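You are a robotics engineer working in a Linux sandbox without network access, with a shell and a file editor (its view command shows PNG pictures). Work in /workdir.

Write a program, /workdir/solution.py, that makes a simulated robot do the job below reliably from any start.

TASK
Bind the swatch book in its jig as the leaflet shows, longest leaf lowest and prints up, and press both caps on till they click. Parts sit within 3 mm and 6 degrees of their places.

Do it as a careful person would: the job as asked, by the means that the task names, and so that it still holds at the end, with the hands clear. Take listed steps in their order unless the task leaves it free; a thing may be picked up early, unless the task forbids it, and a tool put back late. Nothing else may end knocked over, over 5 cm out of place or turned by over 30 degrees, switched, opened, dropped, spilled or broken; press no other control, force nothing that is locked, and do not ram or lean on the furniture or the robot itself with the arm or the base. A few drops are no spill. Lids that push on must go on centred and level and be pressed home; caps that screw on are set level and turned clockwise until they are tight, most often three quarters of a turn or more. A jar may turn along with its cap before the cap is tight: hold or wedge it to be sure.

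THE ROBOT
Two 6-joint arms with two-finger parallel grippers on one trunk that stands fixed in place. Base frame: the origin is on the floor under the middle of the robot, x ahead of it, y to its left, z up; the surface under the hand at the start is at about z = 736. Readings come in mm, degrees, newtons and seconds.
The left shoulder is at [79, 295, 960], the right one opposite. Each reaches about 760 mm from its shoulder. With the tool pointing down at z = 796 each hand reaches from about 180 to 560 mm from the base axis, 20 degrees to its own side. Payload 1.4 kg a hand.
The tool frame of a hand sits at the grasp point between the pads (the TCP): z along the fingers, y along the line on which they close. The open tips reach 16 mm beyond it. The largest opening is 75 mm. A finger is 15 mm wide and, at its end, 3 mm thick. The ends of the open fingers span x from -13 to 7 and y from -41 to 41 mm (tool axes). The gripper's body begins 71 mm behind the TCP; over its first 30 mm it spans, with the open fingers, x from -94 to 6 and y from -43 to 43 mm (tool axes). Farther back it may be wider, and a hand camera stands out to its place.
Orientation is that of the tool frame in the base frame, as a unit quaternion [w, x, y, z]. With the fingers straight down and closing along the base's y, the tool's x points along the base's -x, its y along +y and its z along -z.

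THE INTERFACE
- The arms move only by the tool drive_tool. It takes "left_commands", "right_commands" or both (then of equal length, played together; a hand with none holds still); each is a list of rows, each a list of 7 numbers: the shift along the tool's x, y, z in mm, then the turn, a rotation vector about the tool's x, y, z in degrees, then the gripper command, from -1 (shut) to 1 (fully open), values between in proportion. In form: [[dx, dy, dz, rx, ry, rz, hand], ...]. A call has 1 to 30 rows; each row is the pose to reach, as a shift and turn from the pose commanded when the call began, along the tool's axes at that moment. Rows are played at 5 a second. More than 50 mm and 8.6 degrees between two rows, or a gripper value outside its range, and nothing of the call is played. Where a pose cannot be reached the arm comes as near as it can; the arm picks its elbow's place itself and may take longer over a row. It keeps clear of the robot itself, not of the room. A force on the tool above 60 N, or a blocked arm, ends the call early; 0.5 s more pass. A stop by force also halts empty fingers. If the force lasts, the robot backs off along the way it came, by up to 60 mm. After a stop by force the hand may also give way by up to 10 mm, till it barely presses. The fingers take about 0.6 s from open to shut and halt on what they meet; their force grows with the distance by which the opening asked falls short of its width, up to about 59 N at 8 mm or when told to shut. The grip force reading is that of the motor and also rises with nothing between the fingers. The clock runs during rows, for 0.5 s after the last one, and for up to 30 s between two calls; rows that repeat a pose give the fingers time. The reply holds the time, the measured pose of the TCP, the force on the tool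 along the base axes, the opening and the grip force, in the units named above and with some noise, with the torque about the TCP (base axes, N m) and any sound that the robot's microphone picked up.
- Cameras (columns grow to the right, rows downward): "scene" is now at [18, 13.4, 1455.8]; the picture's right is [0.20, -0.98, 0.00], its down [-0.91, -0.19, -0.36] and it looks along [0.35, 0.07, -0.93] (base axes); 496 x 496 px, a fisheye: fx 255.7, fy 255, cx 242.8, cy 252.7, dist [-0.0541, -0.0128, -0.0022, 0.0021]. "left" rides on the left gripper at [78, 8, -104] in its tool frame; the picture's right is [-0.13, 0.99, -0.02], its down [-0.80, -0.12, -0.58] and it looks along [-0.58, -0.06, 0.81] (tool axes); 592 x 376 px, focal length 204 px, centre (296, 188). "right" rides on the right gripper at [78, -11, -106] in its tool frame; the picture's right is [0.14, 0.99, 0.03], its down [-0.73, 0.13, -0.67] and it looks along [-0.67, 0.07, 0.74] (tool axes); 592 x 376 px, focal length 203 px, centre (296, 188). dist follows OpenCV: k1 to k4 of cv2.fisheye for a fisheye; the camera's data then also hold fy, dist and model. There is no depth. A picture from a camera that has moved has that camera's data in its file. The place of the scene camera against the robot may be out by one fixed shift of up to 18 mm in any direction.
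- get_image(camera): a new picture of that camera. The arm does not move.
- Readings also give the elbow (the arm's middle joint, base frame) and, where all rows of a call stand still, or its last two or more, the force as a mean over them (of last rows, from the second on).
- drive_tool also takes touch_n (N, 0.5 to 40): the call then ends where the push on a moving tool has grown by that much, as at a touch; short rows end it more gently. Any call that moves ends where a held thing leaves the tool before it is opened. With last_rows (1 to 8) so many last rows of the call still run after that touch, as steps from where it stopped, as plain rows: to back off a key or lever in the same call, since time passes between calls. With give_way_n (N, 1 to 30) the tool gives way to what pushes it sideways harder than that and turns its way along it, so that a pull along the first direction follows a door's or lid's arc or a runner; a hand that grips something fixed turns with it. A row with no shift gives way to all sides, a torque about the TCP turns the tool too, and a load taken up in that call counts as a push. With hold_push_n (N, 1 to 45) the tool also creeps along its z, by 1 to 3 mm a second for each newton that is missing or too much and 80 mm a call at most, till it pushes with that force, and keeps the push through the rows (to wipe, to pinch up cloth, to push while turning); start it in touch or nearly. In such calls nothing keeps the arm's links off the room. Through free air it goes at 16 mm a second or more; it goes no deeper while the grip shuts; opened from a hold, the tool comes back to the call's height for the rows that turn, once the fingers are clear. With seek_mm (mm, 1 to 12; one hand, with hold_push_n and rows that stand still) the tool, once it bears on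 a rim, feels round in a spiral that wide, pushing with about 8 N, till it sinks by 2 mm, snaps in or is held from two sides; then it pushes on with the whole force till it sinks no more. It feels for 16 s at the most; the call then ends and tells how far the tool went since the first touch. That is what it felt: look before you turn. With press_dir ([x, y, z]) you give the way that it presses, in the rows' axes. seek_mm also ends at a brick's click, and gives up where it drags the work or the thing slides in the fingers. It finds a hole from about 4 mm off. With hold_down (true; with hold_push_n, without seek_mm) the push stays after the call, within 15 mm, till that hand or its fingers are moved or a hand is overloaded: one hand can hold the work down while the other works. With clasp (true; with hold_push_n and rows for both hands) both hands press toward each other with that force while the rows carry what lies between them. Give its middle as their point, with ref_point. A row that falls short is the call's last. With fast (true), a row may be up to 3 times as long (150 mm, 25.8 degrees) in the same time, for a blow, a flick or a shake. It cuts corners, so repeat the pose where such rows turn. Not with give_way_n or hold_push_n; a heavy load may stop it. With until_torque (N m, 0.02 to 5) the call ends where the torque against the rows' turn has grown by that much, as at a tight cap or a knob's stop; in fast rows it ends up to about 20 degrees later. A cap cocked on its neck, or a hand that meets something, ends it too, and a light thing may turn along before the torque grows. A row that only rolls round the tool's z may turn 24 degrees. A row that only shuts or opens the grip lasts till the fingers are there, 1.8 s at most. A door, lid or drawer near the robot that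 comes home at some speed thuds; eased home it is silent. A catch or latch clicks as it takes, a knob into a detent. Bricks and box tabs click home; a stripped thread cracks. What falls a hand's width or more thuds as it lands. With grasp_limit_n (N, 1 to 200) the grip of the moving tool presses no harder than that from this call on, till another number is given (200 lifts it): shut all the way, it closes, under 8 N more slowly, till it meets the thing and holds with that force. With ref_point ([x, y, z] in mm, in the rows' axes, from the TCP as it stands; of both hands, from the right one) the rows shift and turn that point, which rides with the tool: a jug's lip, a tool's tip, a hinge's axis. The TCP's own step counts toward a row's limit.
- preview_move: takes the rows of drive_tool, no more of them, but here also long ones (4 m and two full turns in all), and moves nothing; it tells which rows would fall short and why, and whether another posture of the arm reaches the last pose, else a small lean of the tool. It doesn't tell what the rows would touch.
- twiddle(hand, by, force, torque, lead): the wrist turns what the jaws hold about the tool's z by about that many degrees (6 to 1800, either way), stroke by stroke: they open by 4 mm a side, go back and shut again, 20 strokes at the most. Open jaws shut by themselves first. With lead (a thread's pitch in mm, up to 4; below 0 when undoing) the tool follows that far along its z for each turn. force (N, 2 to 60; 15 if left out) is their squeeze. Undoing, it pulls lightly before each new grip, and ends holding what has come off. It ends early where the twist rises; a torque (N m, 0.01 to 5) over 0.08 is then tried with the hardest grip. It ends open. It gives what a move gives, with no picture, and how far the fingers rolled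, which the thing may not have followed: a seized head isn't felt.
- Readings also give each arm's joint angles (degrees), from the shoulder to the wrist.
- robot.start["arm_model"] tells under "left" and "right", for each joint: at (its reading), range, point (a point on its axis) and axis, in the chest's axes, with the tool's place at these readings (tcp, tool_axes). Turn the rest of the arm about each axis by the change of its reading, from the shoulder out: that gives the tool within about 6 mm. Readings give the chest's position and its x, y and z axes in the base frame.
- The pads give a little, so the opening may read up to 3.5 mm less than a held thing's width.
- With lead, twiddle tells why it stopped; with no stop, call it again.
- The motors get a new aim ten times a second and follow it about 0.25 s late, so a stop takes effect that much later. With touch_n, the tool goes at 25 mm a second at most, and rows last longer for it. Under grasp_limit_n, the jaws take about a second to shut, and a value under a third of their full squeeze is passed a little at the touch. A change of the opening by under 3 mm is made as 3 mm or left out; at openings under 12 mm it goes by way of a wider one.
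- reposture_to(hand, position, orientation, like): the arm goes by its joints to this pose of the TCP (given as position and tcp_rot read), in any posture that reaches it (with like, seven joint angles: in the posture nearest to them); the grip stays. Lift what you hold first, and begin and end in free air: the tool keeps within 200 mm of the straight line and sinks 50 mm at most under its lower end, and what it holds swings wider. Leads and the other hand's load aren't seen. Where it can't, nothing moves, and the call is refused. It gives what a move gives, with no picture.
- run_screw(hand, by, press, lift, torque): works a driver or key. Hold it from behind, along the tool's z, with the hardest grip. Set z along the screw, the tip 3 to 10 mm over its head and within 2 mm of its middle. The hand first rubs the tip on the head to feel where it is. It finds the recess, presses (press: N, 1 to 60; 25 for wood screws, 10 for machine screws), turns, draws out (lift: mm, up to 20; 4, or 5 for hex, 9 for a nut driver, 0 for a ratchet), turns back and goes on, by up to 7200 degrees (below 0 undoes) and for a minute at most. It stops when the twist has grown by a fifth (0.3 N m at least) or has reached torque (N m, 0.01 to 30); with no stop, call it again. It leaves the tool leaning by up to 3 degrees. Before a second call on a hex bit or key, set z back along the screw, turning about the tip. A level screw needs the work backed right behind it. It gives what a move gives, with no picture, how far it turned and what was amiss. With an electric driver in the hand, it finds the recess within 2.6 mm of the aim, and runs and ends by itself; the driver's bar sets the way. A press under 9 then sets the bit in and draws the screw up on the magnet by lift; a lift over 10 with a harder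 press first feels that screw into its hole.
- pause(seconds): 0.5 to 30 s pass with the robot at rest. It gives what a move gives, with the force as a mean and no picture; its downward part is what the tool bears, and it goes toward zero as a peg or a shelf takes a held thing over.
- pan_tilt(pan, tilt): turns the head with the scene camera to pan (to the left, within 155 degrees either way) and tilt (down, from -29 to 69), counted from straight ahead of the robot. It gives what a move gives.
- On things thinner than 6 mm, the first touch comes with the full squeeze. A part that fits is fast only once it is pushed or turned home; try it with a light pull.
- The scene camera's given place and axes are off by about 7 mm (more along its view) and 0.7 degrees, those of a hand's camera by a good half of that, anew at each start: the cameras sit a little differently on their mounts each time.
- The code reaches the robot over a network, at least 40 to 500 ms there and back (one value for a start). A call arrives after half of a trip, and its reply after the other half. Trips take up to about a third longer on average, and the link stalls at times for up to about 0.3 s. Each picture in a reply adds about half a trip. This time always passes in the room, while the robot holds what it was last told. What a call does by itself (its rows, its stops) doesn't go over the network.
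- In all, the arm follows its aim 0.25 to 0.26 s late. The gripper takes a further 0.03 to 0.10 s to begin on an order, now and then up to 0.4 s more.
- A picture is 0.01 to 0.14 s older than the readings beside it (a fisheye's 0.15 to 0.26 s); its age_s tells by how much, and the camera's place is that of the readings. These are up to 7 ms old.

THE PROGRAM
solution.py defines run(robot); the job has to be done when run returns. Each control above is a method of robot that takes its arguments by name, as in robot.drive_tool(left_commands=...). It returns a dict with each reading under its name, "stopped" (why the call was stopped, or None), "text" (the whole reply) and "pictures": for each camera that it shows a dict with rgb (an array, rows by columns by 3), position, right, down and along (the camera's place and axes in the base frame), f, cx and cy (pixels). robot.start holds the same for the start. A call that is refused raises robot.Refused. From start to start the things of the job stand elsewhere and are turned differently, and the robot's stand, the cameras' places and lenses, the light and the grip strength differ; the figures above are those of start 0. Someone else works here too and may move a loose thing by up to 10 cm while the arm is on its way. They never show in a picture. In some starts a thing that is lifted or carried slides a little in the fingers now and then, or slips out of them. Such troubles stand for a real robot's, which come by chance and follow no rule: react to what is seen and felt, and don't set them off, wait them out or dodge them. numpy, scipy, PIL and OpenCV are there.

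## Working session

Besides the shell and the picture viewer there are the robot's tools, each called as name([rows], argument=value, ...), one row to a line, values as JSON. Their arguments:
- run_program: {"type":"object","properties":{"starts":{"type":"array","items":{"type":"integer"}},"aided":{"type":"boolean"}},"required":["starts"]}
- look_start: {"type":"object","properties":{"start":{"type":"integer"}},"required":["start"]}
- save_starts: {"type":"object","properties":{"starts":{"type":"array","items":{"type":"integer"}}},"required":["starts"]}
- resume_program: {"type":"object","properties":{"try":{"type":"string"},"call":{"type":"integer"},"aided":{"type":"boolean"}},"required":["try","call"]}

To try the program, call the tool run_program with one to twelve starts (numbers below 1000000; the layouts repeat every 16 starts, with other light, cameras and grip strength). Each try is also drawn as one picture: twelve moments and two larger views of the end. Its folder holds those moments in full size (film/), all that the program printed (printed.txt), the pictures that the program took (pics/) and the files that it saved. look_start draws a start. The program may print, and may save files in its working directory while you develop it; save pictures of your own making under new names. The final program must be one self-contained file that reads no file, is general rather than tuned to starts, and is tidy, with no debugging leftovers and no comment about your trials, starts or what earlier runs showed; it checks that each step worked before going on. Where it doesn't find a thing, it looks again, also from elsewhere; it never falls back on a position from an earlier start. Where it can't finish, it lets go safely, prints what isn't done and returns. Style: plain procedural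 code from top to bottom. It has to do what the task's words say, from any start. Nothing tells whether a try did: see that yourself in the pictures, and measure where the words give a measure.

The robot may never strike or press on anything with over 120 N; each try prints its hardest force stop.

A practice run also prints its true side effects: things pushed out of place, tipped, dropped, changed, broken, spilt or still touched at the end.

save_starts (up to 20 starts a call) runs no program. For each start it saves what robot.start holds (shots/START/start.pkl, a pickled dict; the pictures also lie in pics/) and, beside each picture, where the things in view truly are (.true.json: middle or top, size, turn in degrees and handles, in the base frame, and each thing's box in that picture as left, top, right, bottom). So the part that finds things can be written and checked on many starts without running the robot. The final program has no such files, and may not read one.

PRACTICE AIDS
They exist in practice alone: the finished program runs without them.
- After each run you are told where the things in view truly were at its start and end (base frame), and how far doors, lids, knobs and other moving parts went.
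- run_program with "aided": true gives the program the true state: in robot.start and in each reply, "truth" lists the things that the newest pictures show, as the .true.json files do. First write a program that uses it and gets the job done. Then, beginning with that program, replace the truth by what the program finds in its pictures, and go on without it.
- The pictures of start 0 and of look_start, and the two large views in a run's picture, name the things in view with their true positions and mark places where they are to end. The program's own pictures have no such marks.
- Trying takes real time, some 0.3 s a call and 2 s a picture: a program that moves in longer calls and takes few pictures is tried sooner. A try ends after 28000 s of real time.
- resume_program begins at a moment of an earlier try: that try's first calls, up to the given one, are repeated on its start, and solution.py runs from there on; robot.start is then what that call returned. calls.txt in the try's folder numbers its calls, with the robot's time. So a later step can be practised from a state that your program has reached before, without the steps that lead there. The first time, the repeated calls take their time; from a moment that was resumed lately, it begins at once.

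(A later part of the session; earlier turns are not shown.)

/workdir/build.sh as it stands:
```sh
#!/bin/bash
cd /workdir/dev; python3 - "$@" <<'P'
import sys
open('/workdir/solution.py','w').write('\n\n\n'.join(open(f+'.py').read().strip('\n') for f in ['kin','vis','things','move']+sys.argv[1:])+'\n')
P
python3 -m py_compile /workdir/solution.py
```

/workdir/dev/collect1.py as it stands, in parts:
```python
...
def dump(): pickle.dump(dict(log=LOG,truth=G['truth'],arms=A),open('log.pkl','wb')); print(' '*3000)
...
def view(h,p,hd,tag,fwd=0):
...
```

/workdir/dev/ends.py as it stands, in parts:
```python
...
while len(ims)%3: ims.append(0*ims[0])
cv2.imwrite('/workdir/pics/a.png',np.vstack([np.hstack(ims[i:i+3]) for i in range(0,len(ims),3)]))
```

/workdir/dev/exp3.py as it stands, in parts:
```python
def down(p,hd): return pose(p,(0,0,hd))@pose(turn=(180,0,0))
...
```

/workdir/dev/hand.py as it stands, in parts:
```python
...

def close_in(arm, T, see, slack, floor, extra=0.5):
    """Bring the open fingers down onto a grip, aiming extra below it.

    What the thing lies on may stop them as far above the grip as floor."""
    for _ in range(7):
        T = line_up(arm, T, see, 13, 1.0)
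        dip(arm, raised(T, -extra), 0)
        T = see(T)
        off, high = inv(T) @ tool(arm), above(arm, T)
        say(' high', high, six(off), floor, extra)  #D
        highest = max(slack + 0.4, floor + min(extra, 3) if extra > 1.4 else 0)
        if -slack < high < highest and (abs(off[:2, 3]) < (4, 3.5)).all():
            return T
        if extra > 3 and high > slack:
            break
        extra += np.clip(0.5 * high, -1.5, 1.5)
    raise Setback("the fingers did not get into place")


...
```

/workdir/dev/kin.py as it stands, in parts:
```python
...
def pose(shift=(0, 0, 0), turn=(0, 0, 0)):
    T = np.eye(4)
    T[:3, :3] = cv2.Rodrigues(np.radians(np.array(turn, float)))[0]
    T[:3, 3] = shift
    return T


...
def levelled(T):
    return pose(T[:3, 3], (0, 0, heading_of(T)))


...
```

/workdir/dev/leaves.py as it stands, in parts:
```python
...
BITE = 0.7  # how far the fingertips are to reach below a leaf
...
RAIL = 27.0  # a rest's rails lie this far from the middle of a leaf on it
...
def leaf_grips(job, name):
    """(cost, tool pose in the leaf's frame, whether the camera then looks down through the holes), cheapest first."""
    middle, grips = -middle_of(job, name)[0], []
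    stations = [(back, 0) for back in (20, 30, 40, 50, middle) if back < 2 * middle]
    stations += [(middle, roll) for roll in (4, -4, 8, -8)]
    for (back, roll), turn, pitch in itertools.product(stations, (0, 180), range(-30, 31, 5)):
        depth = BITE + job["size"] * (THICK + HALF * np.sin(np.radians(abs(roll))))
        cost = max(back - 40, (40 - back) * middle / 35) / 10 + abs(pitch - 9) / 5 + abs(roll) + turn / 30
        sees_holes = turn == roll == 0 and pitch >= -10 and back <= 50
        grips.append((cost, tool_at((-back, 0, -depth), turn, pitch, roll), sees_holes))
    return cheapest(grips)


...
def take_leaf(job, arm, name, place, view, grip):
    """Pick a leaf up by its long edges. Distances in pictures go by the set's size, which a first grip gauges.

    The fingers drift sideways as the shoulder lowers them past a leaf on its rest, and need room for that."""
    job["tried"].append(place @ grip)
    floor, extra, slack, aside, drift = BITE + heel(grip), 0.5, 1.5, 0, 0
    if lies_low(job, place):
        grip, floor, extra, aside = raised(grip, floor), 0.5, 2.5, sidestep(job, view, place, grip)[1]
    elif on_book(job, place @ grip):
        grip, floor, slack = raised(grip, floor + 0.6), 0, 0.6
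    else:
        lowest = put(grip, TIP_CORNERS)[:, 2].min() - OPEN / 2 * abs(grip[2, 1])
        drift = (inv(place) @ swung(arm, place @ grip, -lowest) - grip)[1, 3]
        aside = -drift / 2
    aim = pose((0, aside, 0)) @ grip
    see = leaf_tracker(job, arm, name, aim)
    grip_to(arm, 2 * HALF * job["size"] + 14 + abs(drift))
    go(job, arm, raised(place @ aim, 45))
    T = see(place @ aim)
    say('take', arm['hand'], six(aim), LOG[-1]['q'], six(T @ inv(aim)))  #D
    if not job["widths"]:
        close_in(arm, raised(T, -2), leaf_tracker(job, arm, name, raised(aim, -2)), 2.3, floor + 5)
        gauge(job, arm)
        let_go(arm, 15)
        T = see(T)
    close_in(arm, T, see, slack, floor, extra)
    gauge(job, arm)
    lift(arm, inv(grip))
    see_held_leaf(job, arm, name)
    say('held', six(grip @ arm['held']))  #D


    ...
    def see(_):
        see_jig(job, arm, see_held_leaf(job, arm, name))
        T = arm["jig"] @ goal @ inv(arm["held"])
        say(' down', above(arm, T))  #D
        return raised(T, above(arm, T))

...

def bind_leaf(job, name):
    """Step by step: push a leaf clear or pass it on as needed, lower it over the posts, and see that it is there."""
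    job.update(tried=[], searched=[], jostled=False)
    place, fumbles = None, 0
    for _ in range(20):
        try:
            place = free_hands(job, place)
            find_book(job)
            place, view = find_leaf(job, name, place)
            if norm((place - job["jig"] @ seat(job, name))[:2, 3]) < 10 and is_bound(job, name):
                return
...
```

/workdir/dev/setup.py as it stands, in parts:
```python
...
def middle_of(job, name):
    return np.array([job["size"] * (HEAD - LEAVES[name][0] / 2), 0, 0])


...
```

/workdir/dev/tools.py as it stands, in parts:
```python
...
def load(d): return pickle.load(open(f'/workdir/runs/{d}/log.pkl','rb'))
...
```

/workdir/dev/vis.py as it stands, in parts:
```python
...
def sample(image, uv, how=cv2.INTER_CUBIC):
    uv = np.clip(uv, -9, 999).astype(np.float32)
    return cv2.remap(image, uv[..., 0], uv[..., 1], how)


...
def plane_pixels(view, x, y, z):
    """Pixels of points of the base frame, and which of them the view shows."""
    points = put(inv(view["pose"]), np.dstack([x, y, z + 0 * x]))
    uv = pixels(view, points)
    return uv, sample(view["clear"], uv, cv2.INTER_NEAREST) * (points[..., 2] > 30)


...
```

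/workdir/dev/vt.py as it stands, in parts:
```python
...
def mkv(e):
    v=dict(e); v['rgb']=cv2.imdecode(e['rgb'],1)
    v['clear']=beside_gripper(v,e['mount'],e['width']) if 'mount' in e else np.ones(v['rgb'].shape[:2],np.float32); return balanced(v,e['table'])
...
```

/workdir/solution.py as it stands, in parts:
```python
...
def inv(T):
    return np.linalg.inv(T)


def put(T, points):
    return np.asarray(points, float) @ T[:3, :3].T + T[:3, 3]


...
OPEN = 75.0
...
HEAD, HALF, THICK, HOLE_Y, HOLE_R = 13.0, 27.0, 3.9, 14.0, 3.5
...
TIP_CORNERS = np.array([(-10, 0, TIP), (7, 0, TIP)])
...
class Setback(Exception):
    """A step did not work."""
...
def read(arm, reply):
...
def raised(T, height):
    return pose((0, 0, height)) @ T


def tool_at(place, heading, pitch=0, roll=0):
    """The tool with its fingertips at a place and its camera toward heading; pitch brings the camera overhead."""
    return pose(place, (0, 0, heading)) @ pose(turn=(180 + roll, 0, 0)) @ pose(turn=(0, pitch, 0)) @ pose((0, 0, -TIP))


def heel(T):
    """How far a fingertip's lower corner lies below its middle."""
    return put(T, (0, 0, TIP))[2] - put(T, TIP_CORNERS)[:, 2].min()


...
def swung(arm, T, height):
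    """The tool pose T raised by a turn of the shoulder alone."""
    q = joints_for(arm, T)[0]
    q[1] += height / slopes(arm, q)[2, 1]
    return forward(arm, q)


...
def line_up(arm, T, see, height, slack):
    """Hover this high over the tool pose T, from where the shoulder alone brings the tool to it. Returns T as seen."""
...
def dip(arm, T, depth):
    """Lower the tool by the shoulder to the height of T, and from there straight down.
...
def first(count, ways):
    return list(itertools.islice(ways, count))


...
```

```bash
cd /workdir && python3 - <<'E'
def rep(p,old,new):
    s=open(p).read(); assert s.count(old)==1,(p,old); open(p,'w').write(s.replace(old,new))
rep('dev/leaves.py','''    """(cost, tool pose in the leaf's frame, whether the camera then looks down through the holes), cheapest first."""
''','''    """(cost, tool pose in the leaf's frame, whether the camera then looks down through the holes), cheapest first.

    At the middle of a long leaf, pitched fingers are set ahead, which keeps their sloping backs off a rest's rail."""
''')
rep('dev/leaves.py','''        grips.append((cost, tool_at((-back, 0, -depth), turn, pitch, roll), sees_holes))
''','''        ahead = (back > 50) * max(0, pitch) / 2.5 * np.cos(np.radians(turn))
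        grips.append((cost, tool_at((ahead - back, 0, -depth), turn, pitch, roll), sees_holes))
''')
E
./build.sh setup hand leaves caps job dbg && python3 - <<'E'
s=open('/workdir/solution.py').read()
s=s.replace('''            bind_leaf(job, name)
''','''            bind_leaf(job, name)
            if name=="striped leaf": raise Setback("enough")
''')
open('/workdir/solution.py','w').write(s)
E
```

```text
(no output)
```

run_program(starts=[5018,5034,5050,5033,5029,5017], aided=true)

```text
start 5018: the program ran to its end; ended at 1736 s after 1751 calls; force stops 0; side effects: none; picture: runs/086_start5018/film.png
truly, at the start (base frame, mm): floral swatch leaf middle [404.0, 260.0, 763.0], turned -105.0 degrees; striped swatch leaf middle [267.0, -261.0, 760.0], turned 75.0 degrees; spotted swatch leaf middle [489.0, 237.0, 763.0], turned -105.0 degrees; zigzag swatch leaf middle [315.0, 298.0, 763.0], turned -115.0 degrees; title cover middle [357.0, -260.0, 760.0], turned 86.0 degrees; post cap middle [446.0, -360.0, 747.0], turned -155.0 degrees; post cap middle [528.0, -385.0, 747.0], turned 172.0 degrees; short leaf rest middle [312.0, -248.0, 749.0], turned -106.0 degrees; back cover middle [386.0, -25.0, 763.0], turned -96.0 degrees; long leaf rest middle [404.0, 260.0, 750.0], turned -105.0 degrees; leaflet middle [683.0, 15.0, 878.0], turned -104.0 degrees
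truly, at the end (base frame, mm): floral swatch leaf middle [386.0, -23.0, 753.0], turned -96.0 degrees; striped swatch leaf middle [388.0, -6.0, 757.0], turned -96.0 degrees; spotted swatch leaf middle [489.0, 237.0, 763.0], turned -105.0 degrees; zigzag swatch leaf middle [315.0, 298.0, 763.0], turned -115.0 degrees; title cover middle [342.0, -372.0, 760.0], turned 93.0 degrees; post cap middle [446.0, -360.0, 747.0], turned -155.0 degrees; post cap middle [528.0, -385.0, 747.0], turned 172.0 degrees; short leaf rest middle [296.0, -365.0, 749.0], turned -99.0 degrees; long leaf rest middle [404.0, 260.0, 750.0], turned -105.0 degrees

start 5034: the program ran to its end; ended at 1405 s after 1641 calls; force stops 0; side effects: none; picture: runs/086_start5034/film.png
truly, at the start (base frame, mm): floral swatch leaf middle [404.0, 260.0, 763.0], turned -105.0 degrees; striped swatch leaf middle [267.0, -261.0, 760.0], turned 75.0 degrees; spotted swatch leaf middle [489.0, 237.0, 763.0], turned -105.0 degrees; zigzag swatch leaf middle [315.0, 298.0, 763.0], turned -115.0 degrees; title cover middle [357.0, -260.0, 760.0], turned 86.0 degrees; post cap middle [446.0, -360.0, 747.0], turned -155.0 degrees; post cap middle [528.0, -385.0, 747.0], turned 172.0 degrees; short leaf rest middle [312.0, -248.0, 749.0], turned -106.0 degrees; back cover middle [386.0, -25.0, 763.0], turned -96.0 degrees; long leaf rest middle [404.0, 260.0, 750.0], turned -105.0 degrees; leaflet middle [683.0, 15.0, 878.0], turned -104.0 degrees
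truly, at the end (base frame, mm): floral swatch leaf middle [386.0, -23.0, 753.0], turned -97.0 degrees; striped swatch leaf middle [388.0, -5.0, 757.0], turned -97.0 degrees; spotted swatch leaf middle [489.0, 237.0, 763.0], turned -105.0 degrees; zigzag swatch leaf middle [315.0, 298.0, 763.0], turned -115.0 degrees; title cover middle [365.0, -385.0, 760.0], turned 98.0 degrees; post cap middle [446.0, -360.0, 747.0], turned -155.0 degrees; post cap middle [528.0, -385.0, 747.0], turned 172.0 degrees; short leaf rest middle [319.0, -382.0, 749.0], turned -94.0 degrees; long leaf rest middle [404.0, 260.0, 750.0], turned -105.0 degrees

start 5050: the program ran to its end; ended at 490 s after 326 calls; force stops 0; side effects: none; picture: runs/086_start5050/film.png
truly, at the start (base frame, mm): floral swatch leaf middle [404.0, 260.0, 763.0], turned -105.0 degrees; striped swatch leaf middle [267.0, -261.0, 760.0], turned 75.0 degrees; spotted swatch leaf middle [489.0, 237.0, 763.0], turned -105.0 degrees; zigzag swatch leaf middle [315.0, 298.0, 763.0], turned -115.0 degrees; title cover middle [357.0, -260.0, 760.0], turned 86.0 degrees; post cap middle [446.0, -360.0, 747.0], turned -155.0 degrees; post cap middle [528.0, -385.0, 747.0], turned 172.0 degrees; back cover middle [386.0, -25.0, 763.0], turned -96.0 degrees; long leaf rest middle [404.0, 260.0, 750.0], turned -105.0 degrees; short leaf rest middle [312.0, -248.0, 749.0], turned -106.0 degrees; leaflet middle [683.0, 14.0, 878.0], turned -104.0 degrees
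truly, at the end (base frame, mm): floral swatch leaf middle [385.0, -23.0, 753.0], turned -97.0 degrees; striped swatch leaf middle [387.0, -6.0, 757.0], turned -96.0 degrees; spotted swatch leaf middle [489.0, 237.0, 763.0], turned -105.0 degrees; zigzag swatch leaf middle [315.0, 298.0, 763.0], turned -115.0 degrees; title cover middle [346.0, -265.0, 760.0], turned 88.0 degrees; post cap middle [446.0, -360.0, 747.0], turned -155.0 degrees; post cap middle [528.0, -385.0, 747.0], turned 172.0 degrees; short leaf rest middle [301.0, -254.0, 749.0], turned -104.0 degrees; long leaf rest middle [404.0, 260.0, 750.0], turned -105.0 degrees

start 5033: the program ran to its end; ended at 872 s after 1056 calls; force stops 0; side effects: none; picture: runs/086_start5033/film.png
truly, at the start (base frame, mm): floral swatch leaf middle [360.0, 281.0, 754.0], turned -57.0 degrees; striped swatch leaf middle [311.0, -235.0, 751.0], turned 85.0 degrees; spotted swatch leaf middle [430.0, 328.0, 754.0], turned -57.0 degrees; zigzag swatch leaf middle [290.0, 235.0, 754.0], turned -57.0 degrees; title cover middle [400.0, -227.0, 751.0], turned 83.0 degrees; post cap middle [373.0, -375.0, 738.0], turned -60.0 degrees; post cap middle [324.0, -109.0, 738.0], turned 158.0 degrees; long leaf rest middle [360.0, 281.0, 741.0], turned -57.0 degrees; back cover middle [402.0, 30.0, 754.0], turned -85.0 degrees; short leaf rest middle [360.0, -219.0, 740.0], turned -103.0 degrees; leaflet middle [694.0, 113.0, 855.0], turned -76.0 degrees
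truly, at the end (base frame, mm): floral swatch leaf middle [401.0, 31.0, 744.0], turned -85.0 degrees; striped swatch leaf middle [400.0, 49.0, 748.0], turned -85.0 degrees; spotted swatch leaf middle [430.0, 327.0, 754.0], turned -57.0 degrees; zigzag swatch leaf middle [290.0, 234.0, 754.0], turned -57.0 degrees; title cover middle [376.0, -294.0, 751.0], turned 87.0 degrees; post cap middle [373.0, -375.0, 738.0], turned -60.0 degrees; post cap middle [324.0, -109.0, 738.0], turned 158.0 degrees; long leaf rest middle [360.0, 281.0, 741.0], turned -57.0 degrees; short leaf rest middle [336.0, -289.0, 740.0], turned -99.0 degrees

start 5029: the program ran to its end; ended at 482 s after 329 calls; force stops 0; side effects: none; picture: runs/086_start5029/film.png
truly, at the start (base frame, mm): floral swatch leaf middle [328.0, 395.0, 759.0], turned -92.0 degrees; striped swatch leaf middle [291.0, -244.0, 758.0], turned 78.0 degrees; spotted swatch leaf middle [424.0, 393.0, 759.0], turned -92.0 degrees; zigzag swatch leaf middle [234.0, 398.0, 759.0], turned -110.0 degrees; title cover middle [374.0, -262.0, 758.0], turned 90.0 degrees; post cap middle [619.0, -208.0, 743.0], turned -4.0 degrees; post cap middle [529.0, 33.0, 743.0], turned -134.0 degrees; short leaf rest middle [334.0, -253.0, 746.0], turned -102.0 degrees; long leaf rest middle [328.0, 395.0, 747.0], turned -92.0 degrees; back cover middle [390.0, 52.0, 759.0], turned -85.0 degrees; leaflet middle [685.0, 116.0, 870.0], turned -90.0 degrees
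truly, at the end (base frame, mm): floral swatch leaf middle [390.0, 54.0, 749.0], turned -85.0 degrees; striped swatch leaf middle [389.0, 72.0, 753.0], turned -84.0 degrees; spotted swatch leaf middle [424.0, 393.0, 759.0], turned -92.0 degrees; zigzag swatch leaf middle [234.0, 398.0, 759.0], turned -110.0 degrees; title cover middle [375.0, -266.0, 758.0], turned 91.0 degrees; post cap middle [619.0, -208.0, 743.0], turned -4.0 degrees; post cap middle [529.0, 33.0, 743.0], turned -134.0 degrees; long leaf rest middle [328.0, 395.0, 747.0], turned -92.0 degrees; short leaf rest middle [336.0, -259.0, 746.0], turned -101.0 degrees

start 5017: the program ran to its end; ended at 444 s after 298 calls; force stops 0; side effects: none; picture: runs/086_start5017/film.png
truly, at the start (base frame, mm): floral swatch leaf middle [360.0, 281.0, 754.0], turned -57.0 degrees; striped swatch leaf middle [311.0, -235.0, 751.0], turned 85.0 degrees; spotted swatch leaf middle [430.0, 328.0, 754.0], turned -57.0 degrees; zigzag swatch leaf middle [290.0, 235.0, 754.0], turned -57.0 degrees; title cover middle [400.0, -227.0, 751.0], turned 83.0 degrees; post cap middle [373.0, -375.0, 738.0], turned -60.0 degrees; post cap middle [324.0, -109.0, 738.0], turned 158.0 degrees; long leaf rest middle [360.0, 281.0, 741.0], turned -57.0 degrees; back cover middle [402.0, 30.0, 754.0], turned -85.0 degrees; short leaf rest middle [360.0, -219.0, 740.0], turned -103.0 degrees; leaflet middle [694.0, 113.0, 855.0], turned -76.0 degrees
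truly, at the end (base frame, mm): floral swatch leaf middle [402.0, 32.0, 744.0], turned -85.0 degrees; striped swatch leaf middle [401.0, 50.0, 748.0], turned -85.0 degrees; spotted swatch leaf middle [430.0, 328.0, 754.0], turned -57.0 degrees; zigzag swatch leaf middle [290.0, 235.0, 754.0], turned -57.0 degrees; title cover middle [392.0, -238.0, 751.0], turned 84.0 degrees; post cap middle [373.0, -375.0, 738.0], turned -60.0 degrees; long leaf rest middle [360.0, 281.0, 741.0], turned -57.0 degrees; short leaf rest middle [353.0, -231.0, 740.0], turned -102.0 degrees
```

```bash
cd /workdir && for d in runs/086*; do echo $d; sed -n '/CHECKPOINT striped/,$p' $d/printed.txt | grep -E "take|high|held|SETB|hover" | sed -E 's/ +/ /g; s/\[ /[/g; s/\. / /g' | sed '/held/q' | cut -c1-120; done
```

```text
runs/086_start5017
#234 take right [-75.2 -2.7 10.1 177.3 0 31.3] 1 [308.7 -307.1 759.4 -0.9 -0.8 -94.1]
#237 hover [-1.1 -6.2 -11.6 1.6 -1.9 0.5] taps 0 elbow 120
#239 high 4.32 [-0.2 -1.6 -4.6 0.1 1.1 1 ] 4.12 0.5
#243 hover [-2.4 -7.4 -12.3 1.6 -1.8 0.8] taps 1 elbow 121
#245 high 3.75 [-1.7 -2.9 -4.5 -1 1.2 0.2] 4.12 2
#248 held [2.6 -0.2 -5.7 0.1 0.6 0 ]
runs/086_start5018
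#227 take right [-74.1 -3.3 9.6 175.7 0 39 ] 0.969 [244.7 -337.7 761.2 -1.1 -0.6 -105 ]
#230 hover [-3.3 -7.6 -13.5 2.1 -2.8 1 ] taps 0 elbow 128
#232 high 4.86 [-3.2 -4.6 -6.7 -0.2 1.6 0.3] 4.93 0.5
#237 hover [-5.6 -8.9 -14.6 2.5 -3.3 1.2] taps 2 elbow 132
#238 hover [-4.5 -9.9 -14.6 3 -2.9 1.3] taps 0 elbow 132
#240 high 4.83 [-3.3 -5.2 -6.8 0.1 1.3 -0.1] 4.93 2
#244 hover [-5.4 -9.1 -14.7 2.9 -3.5 1.3] taps 1 elbow 136
#246 high 5.15 [-3 -5.2 -6.8 -0.3 2.9 -0.4] 4.93 3.5
#246 SETBACK the fingers did not get into place
#392 take right [-73.3 -4.9 9 173.9 0 46.6] 1 [218 -369.6 761.2 -1.5 -0.3 -102.9]
#396 hover [-5.1 -11.6 -15.7 2.8 -3.8 1.7] taps 1 elbow 137
#398 high 5.24 [-3.9 -7.4 -8.3 -0.1 1.3 -0.1] 5.7 0.5
#402 hover [-6.3 -13.5 -16.5 3.3 -4.3 2.3] taps 1 elbow 141
#403 SETBACK the arm fell short
#580 hover [-8.8 5.7 -11.7 -1.3 -1.9 0.5] taps 0 elbow 141
#702 take right [-76.2 -5.1 8.9 175.3 0.5 15.3] 1 [216.8 -385.9 761.5 -1.7 -0.6 -102.1]
#705 hover [-4.8 -11.5 -12.2 3.7 -2.5 0.5] taps 0 elbow 147
#707 high 5 [-3.9 -6.3 -6.2 2 2.5 0.6] 2.43 0.5
#711 hover [-6.1 -12.6 -13.9 4.5 -3.3 0.6] taps 1 elbow 149
#713 high 5.09 [-2.2 -5.7 -6 2 1.9 0.3] 2.43 2
#718 hover [-6.2 -11.9 -13.4 4.5 -2.9 0.6] taps 2 elbow 150
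#721 hover [-3.7 -14.5 -14.3 5.3 -1.9 0.7] taps 2 elbow 150
#723 hover [-3.7 -14.6 -14.4 5.4 -1.9 0.7] taps 1 elbow 150
#725 high 5.79 [-1.6 -4.8 -6.4 1.7 3.7 0.3] 2.43 3.5
#725 SETBACK the fingers did not get into place
#859 take right [-73.3 -8 7 170.1 1.6 45.6] 1 [216.7 -415.9 761.9 -0.9 -0.5 -100.8]
#863 hover [-2.7 -15.5 -18.2 4.1 -3.3 2.1] taps 1 elbow 144
#865 high 9.57 [-1.1 -8.8 -12.2 0.5 2.5 0.2] 5.69 0.5
#870 hover [-4.4 -16.8 -18.6 4.2 -3.9 2.2] taps 2 elbow 147
#871 hover [-1.6 -18.2 -19 4.8 -3.1 2.3] taps 0 elbow 147
#872 SETBACK the arm fell short
#1062 hover [-8.9 2.9 -11 -0.2 -2.1 0.2] taps 0 elbow 143
#1269 take right [-76.2 -3.6 10.8 179.3 0 15.7] 0.976 [232.6 -426 761.6 -1.6 -0.9 -99.9]
#1273 hover [-3.2 -13 -11.3 3.5 -1.5 0.5] taps 1 elbow 151
#1275 high 2.65 [-1.1 -4.4 -2.8 -0.1 2 -0.2] 2.44 0.5
#1279 hover [-2.6 -11.9 -11.3 4 -2 0.5] taps 1 elbow 153
#1281 high 2.64 [-0.7 -4.4 -2.7 -0.1 2 -0.3] 2.44 1.83
#1286 hover [-1.8 -11.5 -10.9 3.9 -2.3 0.7] taps 2 elbow 154
#1287 hover [-1.9 -12.9 -11.3 4.3 -2.1 0.7] taps 0 elbow 154
#1289 high 2.51 [-2.1 -5.2 -2.9 0 2.4 -0.1] 2.44 3.15
#1289 SETBACK the fingers did not get into place
#1402 SETBACK the arm fell short
#1529 hover [-6.8 -4.6 -16.6 1.4 -4.6 -0.1] taps 1 elbow 125
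#1676 take right [-76.2 -3.2 10.8 179.3 0 15.7] 1 [252.2 -449.4 762.1 -2.1 -1 -97.2]
#1680 hover [0.2 -14.4 -12.3 3.9 -0.8 0.5] taps 1 elbow 148
#1682 high 2.57 [-0.6 -4.5 -2.7 -0 1.7 -0.2] 2.44 0.5
#1686 hover [-1 -12.4 -11 3.5 -1.5 0.4] taps 1 elbow 149
#1688 high 2.44 [0.2 -3.5 -2.4 0.3 1.9 -0.2] 2.44 1.79
#1692 hover [-0.2 -11.2 -10.1 3.5 -1.6 0.6] taps 1 elbow 150
#1694 high 2.76 [0.2 -3.1 -2.7 0.1 1.4 -0.1] 2.44 3.01
#1697 held [-0.6 -0.3 -4.5 0.1 1 -0.1]
runs/086_start5029
#255 take right [-42.7 -2.6 10.9 179.3 0 15.7] 0.825 [266 -324.5 761.4 -3.8 -2.2 -101.7]
#259 hover [-4.3 -10.5 -12.8 2.7 0.3 0.9] taps 1 elbow 137
#261 high 2.71 [-2.1 -2.7 -3.1 0.6 2 0.4] 2.44 0.5
#264 hover [-3.7 -8.6 -10.4 2.9 -1.9 0.6] taps 0 elbow 139
#266 high 2.58 [-1.1 -2.9 -2.8 0.6 -0.2 0.6] 2.44 1.85
#269 held [0.2 -0.7 -3 0.2 0.2 -0.7]
runs/086_start5033
#252 take right [-76.1 -2.5 10.5 178.5 0 23.5] 0.953 [309.5 -308.9 755.5 -1.8 -1.2 -93.8]
#256 hover [-1.7 -8.2 -10.3 1.2 -0.8 0.1] taps 1 elbow 122
#258 high 3.36 [-1.3 -4 -3.7 -0.9 1.2 -0.4] 3.29 0.5
#261 hover [-2 -9.2 -13.9 2.8 -3 1 ] taps 0 elbow 124
#263 high 4.42 [-2.3 -4.5 -4.9 0.2 2.9 0.3] 3.29 2
#266 hover [-2.4 -9.3 -12.7 2.7 -3.2 0.8] taps 0 elbow 128
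#268 high 4.27 [-2.7 -5.2 -4.9 0.1 2.3 0 ] 3.29 3.5
#268 SETBACK the fingers did not get into place
#407 take right [-76.1 -2.9 10.5 178.5 0 23.5] 0.965 [296.8 -335.5 755.1 -2.1 -1.1 -92.3]
#411 hover [-2.2 -8.5 -9.6 1.7 -0.8 0.4] taps 1 elbow 129
#413 high 3.49 [-1.8 -4.7 -3.9 -0.5 1.9 -0.2] 3.29 0.5
#416 hover [-1.7 -9.6 -12.8 3.6 -2.6 1 ] taps 0 elbow 133
#418 high 4.42 [-1.2 -3.7 -4.7 0.8 1.9 0.3] 3.29 2
#422 hover [-1.1 -9.5 -13.3 3.1 -3.1 1 ] taps 1 elbow 135
#424 high 3.31 [-2.3 -5.5 -3.8 -1.1 2.5 -0.1] 3.29 3.5
#424 SETBACK the fingers did not get into place
#445 hover [-6.3 8.8 -10.5 -3.5 -1.6 0.6] taps 0 elbow 141
#592 take right [-76.1 -3 10.5 178.5 0 23.5] 0.929 [302.8 -362.6 755.3 -2.2 -1.2 -91.2]
#596 hover [-0.1 -8.8 -10.4 1.6 -0 0.4] taps 1 elbow 132
#598 high 3.31 [-0.7 -3.6 -3.5 -0.7 1.9 -0.1] 3.29 0.5
#604 hover [-0.1 -9.6 -13.8 3.5 -2.3 0.9] taps 3 elbow 134
#605 hover [-0.8 -11.3 -13.8 4 -2.6 1 ] taps 0 elbow 134
#607 high 4.1 [-1 -4.7 -4.4 0.5 1.2 0.1] 3.29 2
#610 hover [-0.4 -10.3 -11.6 2.2 -1.4 0.5] taps 0 elbow 136
#612 high 3.89 [-0.2 -3.9 -3.8 -0.5 2.3 0.1] 3.29 3.5
#612 SETBACK the fingers did not get into place
#751 take right [-32.7 -3 10.8 179.3 0 15.7] 0.957 [294.3 -381.3 753 -0.5 -0.3 -90.5]
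#758 hover [2.2 -10.6 -10 2.5 -0 0.1] taps 4 elbow 142
#759 hover [0.6 -9 -9.5 2.2 -0.6 0.1] taps 0 elbow 142
#761 high -0.644 [0.2 1.3 0.7 -1 -0.5 -0.4] 2.44 0.5
#764 held [-1.5 -2 0.7 0.2 -0.3 -3.3]
runs/086_start5034
#232 take right [-74.3 -3.3 9.6 175.7 0 39 ] 0.986 [246.5 -335.9 763 -0.7 0.1 -104.4]
#237 hover [-3.1 -5.3 -13.7 1.8 -2.7 0.8] taps 2 elbow 129
#239 hover [-4.2 -8.7 -13.7 2.8 -2.9 1 ] taps 1 elbow 129
#241 high 4.72 [-2.1 -4.5 -5.9 -0.4 2.1 0.2] 4.93 0.5
#245 hover [-4.2 -6.9 -14.3 2.5 -3.4 1.1] taps 1 elbow 133
#247 high 4.76 [-2 -3.7 -6 -0.3 1.5 0.1] 4.93 2
#252 hover [-4.8 -7.1 -12.6 2.5 -3.2 1 ] taps 2 elbow 136
#253 hover [-3.7 -9 -12.6 2.9 -2.6 1.1] taps 0 elbow 136
#255 high 4.84 [-3.2 -5.4 -6.5 -0.4 3 0.3] 4.93 3.5
#255 SETBACK the fingers did not get into place
#399 take right [-75.7 -5 8.6 174.5 0.8 23 ] 0.976 [222.4 -367.1 762.7 -2.4 -0.3 -101.4]
#403 hover [-5.9 -9.4 -14.5 3.6 -2.4 0.7] taps 1 elbow 142
#405 high 6.24 [-3.9 -6.6 -7.8 1.7 3.5 0.4] 3.28 0.5
#410 hover [-7 -9.9 -14.4 4.1 -4.2 0.8] taps 2 elbow 146
#411 hover [-5 -12.3 -15 4.9 -3.6 0.9] taps 0 elbow 146
#413 high 5.34 [-3.8 -6.3 -7 2.6 2.2 0.5] 3.28 2
#419 hover [-4.9 -10.8 -15.1 4.4 -3.9 1.2] taps 3 elbow 147
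#421 hover [-5.4 -13.6 -15.3 5.1 -4 1.4] taps 1 elbow 147
#423 high 5.86 [-3.2 -6.2 -7.3 2.3 3 1 ] 3.28 3.5
#423 SETBACK the fingers did not get into place
#555 hover [-5.3 0.1 -19.3 -0.7 -4.1 -0.1] taps 1 elbow 128
#702 take right [-76.4 -3.1 10.8 179.3 0 15.7] 0.988 [255 -406.9 763.7 -2.3 -1.2 -99.4]
#706 hover [-1.8 -9 -11.9 3.2 -1 0.7] taps 1 elbow 145
#708 high 2.56 [-1.4 -5.2 -2.5 -2.8 2.1 -0.3] 2.44 0.5
#716 hover [-3.1 -9.8 -12.9 5.3 -2.3 1.1] taps 5 elbow 149
#717 hover [-2.2 -13.2 -14.2 7 -1.7 1.1] taps 0 elbow 149
#719 high 4.59 [-2.1 -6.2 -4.9 2.9 3 0.7] 2.44 1.78
#728 hover [-2.3 -11.6 -12.3 4 -2.5 0.9] taps 6 elbow 150
#729 hover [-1 -12.1 -12.6 4.1 -2.2 1 ] taps 0 elbow 150
#731 high 5.57 [0.4 -3.2 -5.7 1.2 -0.2 0.4] 2.44 3.28
#731 SETBACK the fingers did not get into place
#918 take right [-76.4 -3.5 10.8 179.3 0 15.7] 0.941 [235.9 -427.1 763.5 -2.3 -0.9 -98.4]
#921 hover [-1.4 -10.8 -11 3.6 -1 0.7] taps 0 elbow 151
#923 high 2.83 [-1.2 -2.7 -3 0.3 2.6 0.5] 2.44 0.5
#927 hover [-2.2 -12 -13 3.9 -2.3 0.9] taps 1 elbow 152
#929 high 5.31 [1.2 -2.3 -5.3 1.2 -1.1 0.2] 2.44 1.91
#936 hover [-2.9 -11.5 -9.9 3.3 0 0.8] taps 4 elbow 152
#937 hover [-0.8 -11.6 -10.5 3.2 0.6 0.7] taps 0 elbow 152
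#939 high 2.92 [-1.8 -4.5 -3 -0.2 5.2 0 ] 2.44 3.41
#939 SETBACK the fingers did not get into place
#1003 hover [-5.5 3.5 -18.4 2.9 -1.2 -1.6] taps 1 elbow 115
#1150 take right [-76.4 -3.1 10.8 179.3 0 15.7] 0.976 [264.5 -446.7 764 -2.4 -1.3 -95.3]
#1154 hover [1.3 -9.3 -10.9 3.4 -0.2 0.4] taps 1 elbow 147
#1156 high 6.01 [1.1 -4.4 -6 0.9 -0.6 0.3] 2.44 0.5
#1164 hover [-0.2 -8.4 -8.8 2.5 1 0.4] taps 5 elbow 148
#1165 hover [0.3 -8.8 -9.2 3 1 0.5] taps 0 elbow 148
#1167 high 3.05 [-1.3 -4.6 -3.2 0.1 3.9 -0.1] 2.44 2
#1172 hover [-0.2 -9.4 -11.8 3.4 -1.7 0.8] taps 2 elbow 149
#1174 hover [1.8 -13 -12.6 4.1 -1.1 0.9] taps 1 elbow 149
#1176 high 2.8 [0.1 -3.9 -2.7 -0 2.4 0.3] 2.44 3.5
#1176 SETBACK the fingers did not get into place
#1315 take right [-76.4 -3.2 10.8 179.3 0 15.7] 0.976 [252.4 -461.5 764.5 -2.6 -1.3 -95 ]
#1319 hover [2.2 -8.7 -10.5 3.3 0 0.7] taps 1 elbow 151
#1321 high 2.83 [-0.4 -4.8 -2.8 0.3 2.6 0.2] 2.44 0.5
#1328 hover [1 -10.3 -12.4 3.5 -1.4 0.9] taps 4 elbow 152
#1329 hover [2.1 -12.3 -12.8 4.1 -1 1 ] taps 0 elbow 152
#1331 high 5.53 [1.3 -1.6 -5.5 1 -0.8 0.4] 2.44 1.91
#1337 hover [0.8 -9.8 -8.3 3.3 0.9 1 ] taps 3 elbow 152
#1338 hover [0.9 -9.2 -8.5 2.4 0.9 0.5] taps 0 elbow 152
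#1340 high 2.93 [-1.2 -4.6 -3 -0 4.3 0.1] 2.44 3.41
#1340 SETBACK the fingers did not get into place
#1366 hover [-4.5 -1.2 -14.3 -3.1 -1.1 1.2] taps 0 elbow 116
#1513 take right [-76.4 -2.7 10.8 179.3 0 15.7] 0.965 [282.4 -478.7 764.3 -2.5 -1.4 -92.6]
#1517 hover [2.3 -7.5 -10.9 3 0.2 0.2] taps 1 elbow 145
#1519 high 2.98 [0.1 -3 -3 0.8 2.1 -0 ] 2.44 0.5
#1524 hover [1.6 -7.8 -11.6 2.8 -1 0.7] taps 2 elbow 145
#1525 hover [2.9 -10.2 -12.1 3.3 -0.6 0.9] taps 0 elbow 145
#1527 high 2.9 [0.3 -2.4 -2.9 0.4 1.2 0.4] 2.44 1.99
#1530 held [-1 -0.4 -4.7 0 0.7 -0.1]
runs/086_start5050
#234 take right [-74.6 -3.2 9.6 175.7 0 39 ] 1 [248 -336.1 763.9 -0.7 0.4 -104.6]
#238 hover [-3.7 -6.7 -13 1.8 -2.9 0.7] taps 1 elbow 129
#240 high 5.16 [0.6 -2.4 -5.4 -0.6 0.3 0.4] 4.93 0.5
#245 hover [-3.4 -6.4 -12.8 2 -2.9 0.9] taps 2 elbow 131
#246 hover [-3.4 -8.2 -13 2.5 -2.8 1 ] taps 0 elbow 131
#248 high 5.68 [0.4 -3.4 -6 -0.3 1 0.9] 4.93 2
#251 held [-1.9 -1.6 -5.4 0.2 0.4 -0.6]
```

```bash
cd /workdir && python3 - <<'E'
def rep(p,old,new):
    s=open(p).read(); assert s.count(old)==1,(p,old); open(p,'w').write(s.replace(old,new))
rep('dev/hand.py','''def close_in(arm, T, see, slack, floor, extra=0.5):
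    """Bring the open fingers down onto a grip, aiming extra below it.

    What the thing lies on may stop them as far above the grip as floor."""
    for _ in range(7):
        T = line_up(arm, T, see, 13, 1.0)
        dip(arm, raised(T, -extra), 0)
        T = see(T)
''','''def close_in(arm, T, see, slack, floor, extra=0.5, plumb=0):
    """Bring the open fingers down onto a grip, aiming extra below it. From plumb above it they go straight down.

    What the thing lies on may stop them as far above the grip as floor."""
    for _ in range(7):
        top = line_up(arm, raised(T, plumb), lambda X: raised(see(raised(X, -plumb)), plumb), 13, 1.0)
        dip(arm, raised(top, -extra), plumb)
        T = see(raised(top, -plumb))
''')
rep('dev/leaves.py','''    The fingers drift sideways as the shoulder lowers them past a leaf on its rest, and need room for that."""
    job["tried"].append(place @ grip)
    floor, extra, slack, aside, drift = BITE + heel(grip), 0.5, 1.5, 0, 0
''','''    Where the fingers may meet the rails of a rest they go straight down, so as not to drag it."""
    job["tried"].append(place @ grip)
    floor, extra, slack, aside, plumb = BITE + heel(grip), 0.5, 1.5, 0, 0
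''')
rep('dev/leaves.py','''        lowest = put(grip, TIP_CORNERS)[:, 2].min() - OPEN / 2 * abs(grip[2, 1])
        drift = (inv(place) @ swung(arm, place @ grip, -lowest) - grip)[1, 3]
        aside = -drift / 2
''','''        plumb = floor + 2 * HALF * abs(grip[2, 1])
''')
rep('dev/leaves.py','''+ 14 + abs(drift))''','''+ 14 + plumb)''')
rep('dev/leaves.py','''    close_in(arm, T, see, slack, floor, extra)
''','''    close_in(arm, T, see, slack, floor, extra, plumb)
''')
E
cat > upto.sh <<'S'
#!/bin/bash
cd /workdir; ./build.sh setup hand leaves caps job dbg && python3 - "$1" <<'E'
import sys
s=open('/workdir/solution.py').read()
s=s.replace('''            bind_leaf(job, name)
''','''            bind_leaf(job, name)
            if name.startswith("%s"): raise Setback("enough")
'''%sys.argv[1])
open('/workdir/solution.py','w').write(s)
E
S
chmod +x upto.sh; ./upto.sh striped
```

```text
(no output)
```

run_program(starts=[5018,5034,5033], aided=true)

```text
start 5018: the program ran to its end; ended at 547 s after 321 calls; force stops 0; side effects: none; picture: runs/087_start5018/film.png
truly, at the start (base frame, mm): floral swatch leaf middle [404.0, 260.0, 763.0], turned -105.0 degrees; striped swatch leaf middle [267.0, -261.0, 760.0], turned 75.0 degrees; spotted swatch leaf middle [489.0, 237.0, 763.0], turned -105.0 degrees; zigzag swatch leaf middle [315.0, 298.0, 763.0], turned -115.0 degrees; title cover middle [357.0, -260.0, 760.0], turned 86.0 degrees; post cap middle [446.0, -360.0, 747.0], turned -155.0 degrees; post cap middle [528.0, -385.0, 747.0], turned 172.0 degrees; short leaf rest middle [312.0, -248.0, 749.0], turned -106.0 degrees; back cover middle [386.0, -25.0, 763.0], turned -96.0 degrees; long leaf rest middle [404.0,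 260.0, 750.0], turned -105.0 degrees; leaflet middle [683.0, 15.0, 878.0], turned -104.0 degrees
truly, at the end (base frame, mm): floral swatch leaf middle [384.0, -22.0, 753.0], turned -97.0 degrees; striped swatch leaf middle [388.0, -5.0, 757.0], turned -96.0 degrees; spotted swatch leaf middle [489.0, 237.0, 763.0], turned -105.0 degrees; zigzag swatch leaf middle [315.0, 298.0, 763.0], turned -115.0 degrees; title cover middle [362.0, -263.0, 760.0], turned 87.0 degrees; post cap middle [446.0, -360.0, 747.0], turned -155.0 degrees; post cap middle [528.0, -385.0, 747.0], turned 172.0 degrees; short leaf rest middle [319.0, -251.0, 749.0], turned -105.0 degrees; long leaf rest middle [404.0, 260.0, 750.0], turned -105.0 degrees

start 5034: the program ran to its end; ended at 453 s after 304 calls; force stops 0; side effects: none; picture: runs/087_start5034/film.png
truly, at the start (base frame, mm): floral swatch leaf middle [404.0, 260.0, 763.0], turned -105.0 degrees; striped swatch leaf middle [267.0, -261.0, 760.0], turned 75.0 degrees; spotted swatch leaf middle [489.0, 237.0, 763.0], turned -105.0 degrees; zigzag swatch leaf middle [315.0, 298.0, 763.0], turned -115.0 degrees; title cover middle [357.0, -260.0, 760.0], turned 86.0 degrees; post cap middle [446.0, -360.0, 747.0], turned -155.0 degrees; post cap middle [528.0, -385.0, 747.0], turned 172.0 degrees; short leaf rest middle [312.0, -248.0, 749.0], turned -106.0 degrees; back cover middle [386.0, -25.0, 763.0], turned -96.0 degrees; long leaf rest middle [404.0, 260.0, 750.0], turned -105.0 degrees; leaflet middle [683.0, 15.0, 878.0], turned -104.0 degrees
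truly, at the end (base frame, mm): floral swatch leaf middle [386.0, -23.0, 753.0], turned -96.0 degrees; striped swatch leaf middle [388.0, -6.0, 757.0], turned -96.0 degrees; spotted swatch leaf middle [489.0, 237.0, 763.0], turned -105.0 degrees; zigzag swatch leaf middle [315.0, 298.0, 763.0], turned -115.0 degrees; title cover middle [363.0, -260.0, 760.0], turned 87.0 degrees; post cap middle [446.0, -360.0, 747.0], turned -155.0 degrees; post cap middle [528.0, -385.0, 747.0], turned 172.0 degrees; short leaf rest middle [320.0, -249.0, 749.0], turned -105.0 degrees; long leaf rest middle [404.0, 260.0, 750.0], turned -105.0 degrees

start 5033: the program ran to its end; ended at 613 s after 483 calls; force stops 0; side effects: none; picture: runs/087_start5033/film.png
truly, at the start (base frame, mm): floral swatch leaf middle [360.0, 281.0, 754.0], turned -57.0 degrees; striped swatch leaf middle [311.0, -235.0, 751.0], turned 85.0 degrees; spotted swatch leaf middle [430.0, 328.0, 754.0], turned -57.0 degrees; zigzag swatch leaf middle [290.0, 235.0, 754.0], turned -57.0 degrees; title cover middle [400.0, -227.0, 751.0], turned 83.0 degrees; post cap middle [373.0, -375.0, 738.0], turned -60.0 degrees; post cap middle [324.0, -109.0, 738.0], turned 158.0 degrees; long leaf rest middle [360.0, 281.0, 741.0], turned -57.0 degrees; back cover middle [402.0, 30.0, 754.0], turned -85.0 degrees; short leaf rest middle [360.0, -219.0, 740.0], turned -103.0 degrees; leaflet middle [694.0, 113.0, 855.0], turned -76.0 degrees
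truly, at the end (base frame, mm): floral swatch leaf middle [401.0, 32.0, 744.0], turned -85.0 degrees; striped swatch leaf middle [400.0, 49.0, 748.0], turned -85.0 degrees; spotted swatch leaf middle [430.0, 327.0, 754.0], turned -57.0 degrees; zigzag swatch leaf middle [290.0, 234.0, 754.0], turned -57.0 degrees; title cover middle [400.0, -235.0, 751.0], turned 85.0 degrees; post cap middle [373.0, -375.0, 738.0], turned -60.0 degrees; post cap middle [324.0, -110.0, 738.0], turned 158.0 degrees; long leaf rest middle [360.0, 281.0, 741.0], turned -56.0 degrees; short leaf rest middle [363.0, -228.0, 740.0], turned -102.0 degrees
```

```bash
cd /workdir && for d in runs/087*; do echo $d; cat $d/printed.txt | grep -E "take|high|held|SETB" | sed -E 's/ +/ /g; s/\[ /[/g; s/\. / /g' | head -14 | cut -c1-120; done
```

```text
runs/087_start5018
#44 take left [-42.7 0 10.9 179.3 0 15.7] 0.938 [432.1 351.3 767.4 0.9 0.6 74.8]
#49 high -1.96 [-0.2 -1.3 2 0.3 0.3 0.5] 7.44 0.5
#58 high -2.4 [-0.1 -1.3 2.4 1.1 0 0.4] 2.44 0.5
#63 high -0.0459 [0.4 -0.5 0.1 -0.2 -0.2 0.1] 2.44 -0.702
#66 held [-0.4 0.2 0.7 -0 -0.3 0.3]
#232 take right [-73.2 0 9 173.9 0 46.6] 1 [244.9 -336.5 762.3 -0.9 -0.2 -105 ]
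#238 high 2.75 [1.9 1 -2.1 0.1 -0.2 0.1] 5.7 0.5
#246 high 3.07 [2 0.9 -2.3 0.1 0.3 0.1] 5.7 1.88
#249 held [-1.4 -0.1 -3 0.1 0 0.1]
#281 take left [-44.1 0 13.8 178.5 0 23.5] 0.943 [232.9 1.4 748.1 0.4 -0.6 97.8]
#290 high 1.9 [0.4 0.1 -1.8 -1.6 0.8 -0.3] 0.5 2.5
#293 held [-0.6 0.4 -1.4 0 0.3 0.4]
runs/087_start5033
#50 take left [-42.7 0 10.9 179.3 0 15.7] 0.935 [294 367 764 0.9 0.5 124.3]
#56 high -0.865 [-0.6 0 0.8 0.1 0 -0.1] 7.44 0.5
#68 high -0.931 [1.4 -1.8 1.2 -0.2 0.5 0.1] 2.44 0.5
#71 held [-2.4 1.2 0.7 0 0 1.2]
#230 take right [-76 0 10.5 178.5 0 23.5] 0.906 [309.5 -308.8 755.9 -2.1 -1.1 -93.9]
#236 high 3.08 [0.2 -1 -3.1 -0.9 1.1 -0.5] 3.29 0.5
#241 high 3.9 [0.8 -0.3 -3.7 0.4 1.4 0.3] 3.29 2
#244 held [-0.8 -0.4 -6.2 0.2 0.6 -0.1]
#245 REPLY ['stopped in row 24 (right hand): the held thing left the tool; the commanded pose is now the measured one']
#245 SETBACK stopped in row 24 (right hand): the held thing left the tool; the commanded pose is now the measured one
striped leaf: stopped in row 24 (right hand): the held thing left the tool; the commanded pose is now the measured one
#338 take right [-44.1 -4 13.8 178.5 0 23.5] 0.857 [217.3 -227.7 735.5 3.5 -0.4 -123.2]
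#344 high -1.95 [3.5 0.5 2.7 -1.6 1.3 -0.7] 0.5 2.5
#353 high -1.65 [1.6 -0 2 -1.5 -0.4 -0.3] 0.5 1.52
runs/087_start5034
#45 take left [-42.7 0 10.9 179.3 0 15.7] 0.907 [432.6 349.6 769.3 0.6 0.5 75.5]
#53 high 0.0583 [-0.2 -0.1 -0.1 -0.3 0.6 0.3] 7.44 0.5
#62 high -2.95 [-1.3 -1.4 2.8 0.5 0.8 0.7] 2.44 0.5
#67 high 1.29 [-0.6 0.9 -1.4 -0.5 -0.1 0.2] 2.44 -0.973
#70 held [0.7 0.3 -0.2 -0 -0.3 0.2]
#234 take right [-73.6 0 9.6 175.7 0 39 ] 1 [247.3 -335.8 765.6 -0.3 -0.1 -104.3]
#240 high 0.716 [2.6 2.8 0.4 -0 -0.2 0.1] 4.93 0.5
#243 held [-3.1 -0.7 -0.3 -0.1 -0.4 -0.5]
#270 take left [-52.7 0 13.3 179.3 0 15.7] 0.83 [236 -3.8 751.5 0.8 -0.3 98.9]
#278 high 0.754 [-0.2 -0.2 -0.7 -1.5 1 -0.2] 0.5 2.5
#281 held [-0.4 0.6 -1 0 0.2 0.5]
```

```bash
cd /workdir/dev && cat > /tmp/c.py <<'E'
import pickle,numpy as np,glob,re,os
S=[]
for d in sorted(glob.glob('/workdir/runs/0[4-8]*')):
    if not os.path.exists(d+'/log.pkl') or d.split('/')[-1]<'049': continue
    D=pickle.load(open(d+'/log.pkl','rb')); seen=set()
    for e in D['log']:
        for s in e.get('said',[]):
            if s.startswith('found') and 'cap' not in s:
                name=' '.join(s.split()[1:3]); p=np.array(re.findall(r'\[([^\]]*)\]',s)[-1].split(),float); q=float(s.split()[3])
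                if q>0.7 and p[2]>e['table']+13 and name not in seen and e.get('truth'):
                    seen.add(name); S.append((d[-13:],name,p,D['job']['size'],e))
pickle.dump(S,open('/tmp/rests.pkl','wb')); print(len(S))
E
python3 /tmp/c.py; cat > /tmp/e.py <<'E'
from raw import *
S=pickle.load(open('/tmp/rests.pkl','rb'))
def rails(job,name,place,view):
    x=middle_of(job,name)[0]+np.arange(-100,101); out=[]
    for side in 1,-1:
        X,Y=np.meshgrid(x,side*(job['size']*HALF+np.arange(5,12,2)))
        uv,seen=plane_pixels(view,*put(place,np.dstack([X,Y,0*X-10])).transpose(2,0,1))
        wood=(sample(view['wood'],uv)*seen).mean(0)>0.3
        out.append((np.median(x[wood]) if wood.any() else np.nan,wood.sum(),np.ptp(x[wood]) if wood.any() else 0))
    return out
E=[]; ims=[]; done=set()
for run,name,p,size,e in S:
    v=mkv(e); place=pose(p[:3],p[3:]); job=dict(size=size); T={t['name']:t for t in e['truth']}
    L=T.get(name.replace(' leaf',' swatch leaf')); R=T.get('short leaf rest' if name[:2] in('st','ti') else 'long leaf rest')
    if not L or not R: continue
    m=middle_of(job,name); TL=levelled(place); TL[:3,3]+=np.array(L['centre'])-put(TL,m)
    a=np.radians(R['yaw']); X=inv(TL)@pose(R['centre'],(0,0,R['yaw'])); d=X[:2,1]
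    tr=[X[0,3]+d[0]/d[1]*(s*(size*HALF+8)-X[1,3]) for s in(1,-1)]; r=rails(job,name,place,v)
    for t,(c,n,w) in zip(tr,r): E.append((c-t,n,w,t-m[0]))
    key=(int(run[-4:])%16,name)
    if key not in done and max(abs(np.array(tr)-m[0]))>18 and len(ims)<18:
        done.add(key); X,Y=np.meshgrid(m[0]+np.arange(-110,110,.5),np.arange(60,-60,-.5)); uv,_=plane_pixels(v,*put(place,np.dstack([X,Y,0*X-4])).transpose(2,0,1))
        im=cv2.remap(v['rgb'],uv[...,0].astype('f'),uv[...,1].astype('f'),1)[...,::-1].copy()
        for s,(c,n,w) in zip((1,-1),r):
            if n>25:
                for k in(-1,1): cv2.circle(im,(int((c+k*RAIL*size-m[0]+110)*2),int((60-s*(size*HALF+8))*2)),3,(0,255,0),-1)
        cv2.putText(im,run,(3,14),0,0.5,(0,0,255),1); ims.append(im)
while len(ims)%3: ims.append(0*ims[0])
cv2.imwrite('/workdir/pics/a.png',np.vstack([np.hstack(ims[i:i+3]) for i in range(0,len(ims),3)]))
E=np.array(E); print(len(E),'true offset pct',np.percentile(abs(E[:,3]),[25,50,75,90]))
for lo,hi in(0,10),(10,30),(30,45),(45,60),(60,75),(75,90),(90,300):
    k=(E[:,1]>=lo)&(E[:,1]<hi)
    if k.any(): print(lo,hi,k.sum(),'mean',np.nanmean(E[k,0]).round(1),np.nanpercentile(abs(E[k,0]),[50,90,100]),'span',np.percentile(E[k,2],[10,50,90]))
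E
PYTHONPATH=$PYTHONPATH:. python3 /tmp/e.py
```

```text
300
600 true offset pct [ 0.39  1.41  9.32 24.11]
0 10 12 mean 24.4 [24.36 24.36 24.36] span [0. 0. 0.]
10 30 9 mean 9.8 [32.6  34.21 34.41] span [11.8 21.  24.4]
30 45 10 mean -0.1 [26.45 44.34 47.63] span [33.7 37.  41.2]
45 60 4 mean -0.8 [16.13 34.85 41.42] span [51.8 59.5 63. ]
60 75 103 mean 2.9 [ 2.36  5.14 37.57] span [71. 73. 73.]
75 90 443 mean 2.8 [2.91 5.71 7.77] span [74. 80. 85.]
90 300 19 mean -12.6 [  4.18  34.91 124.77] span [ 89.8 108.  127.6]
```

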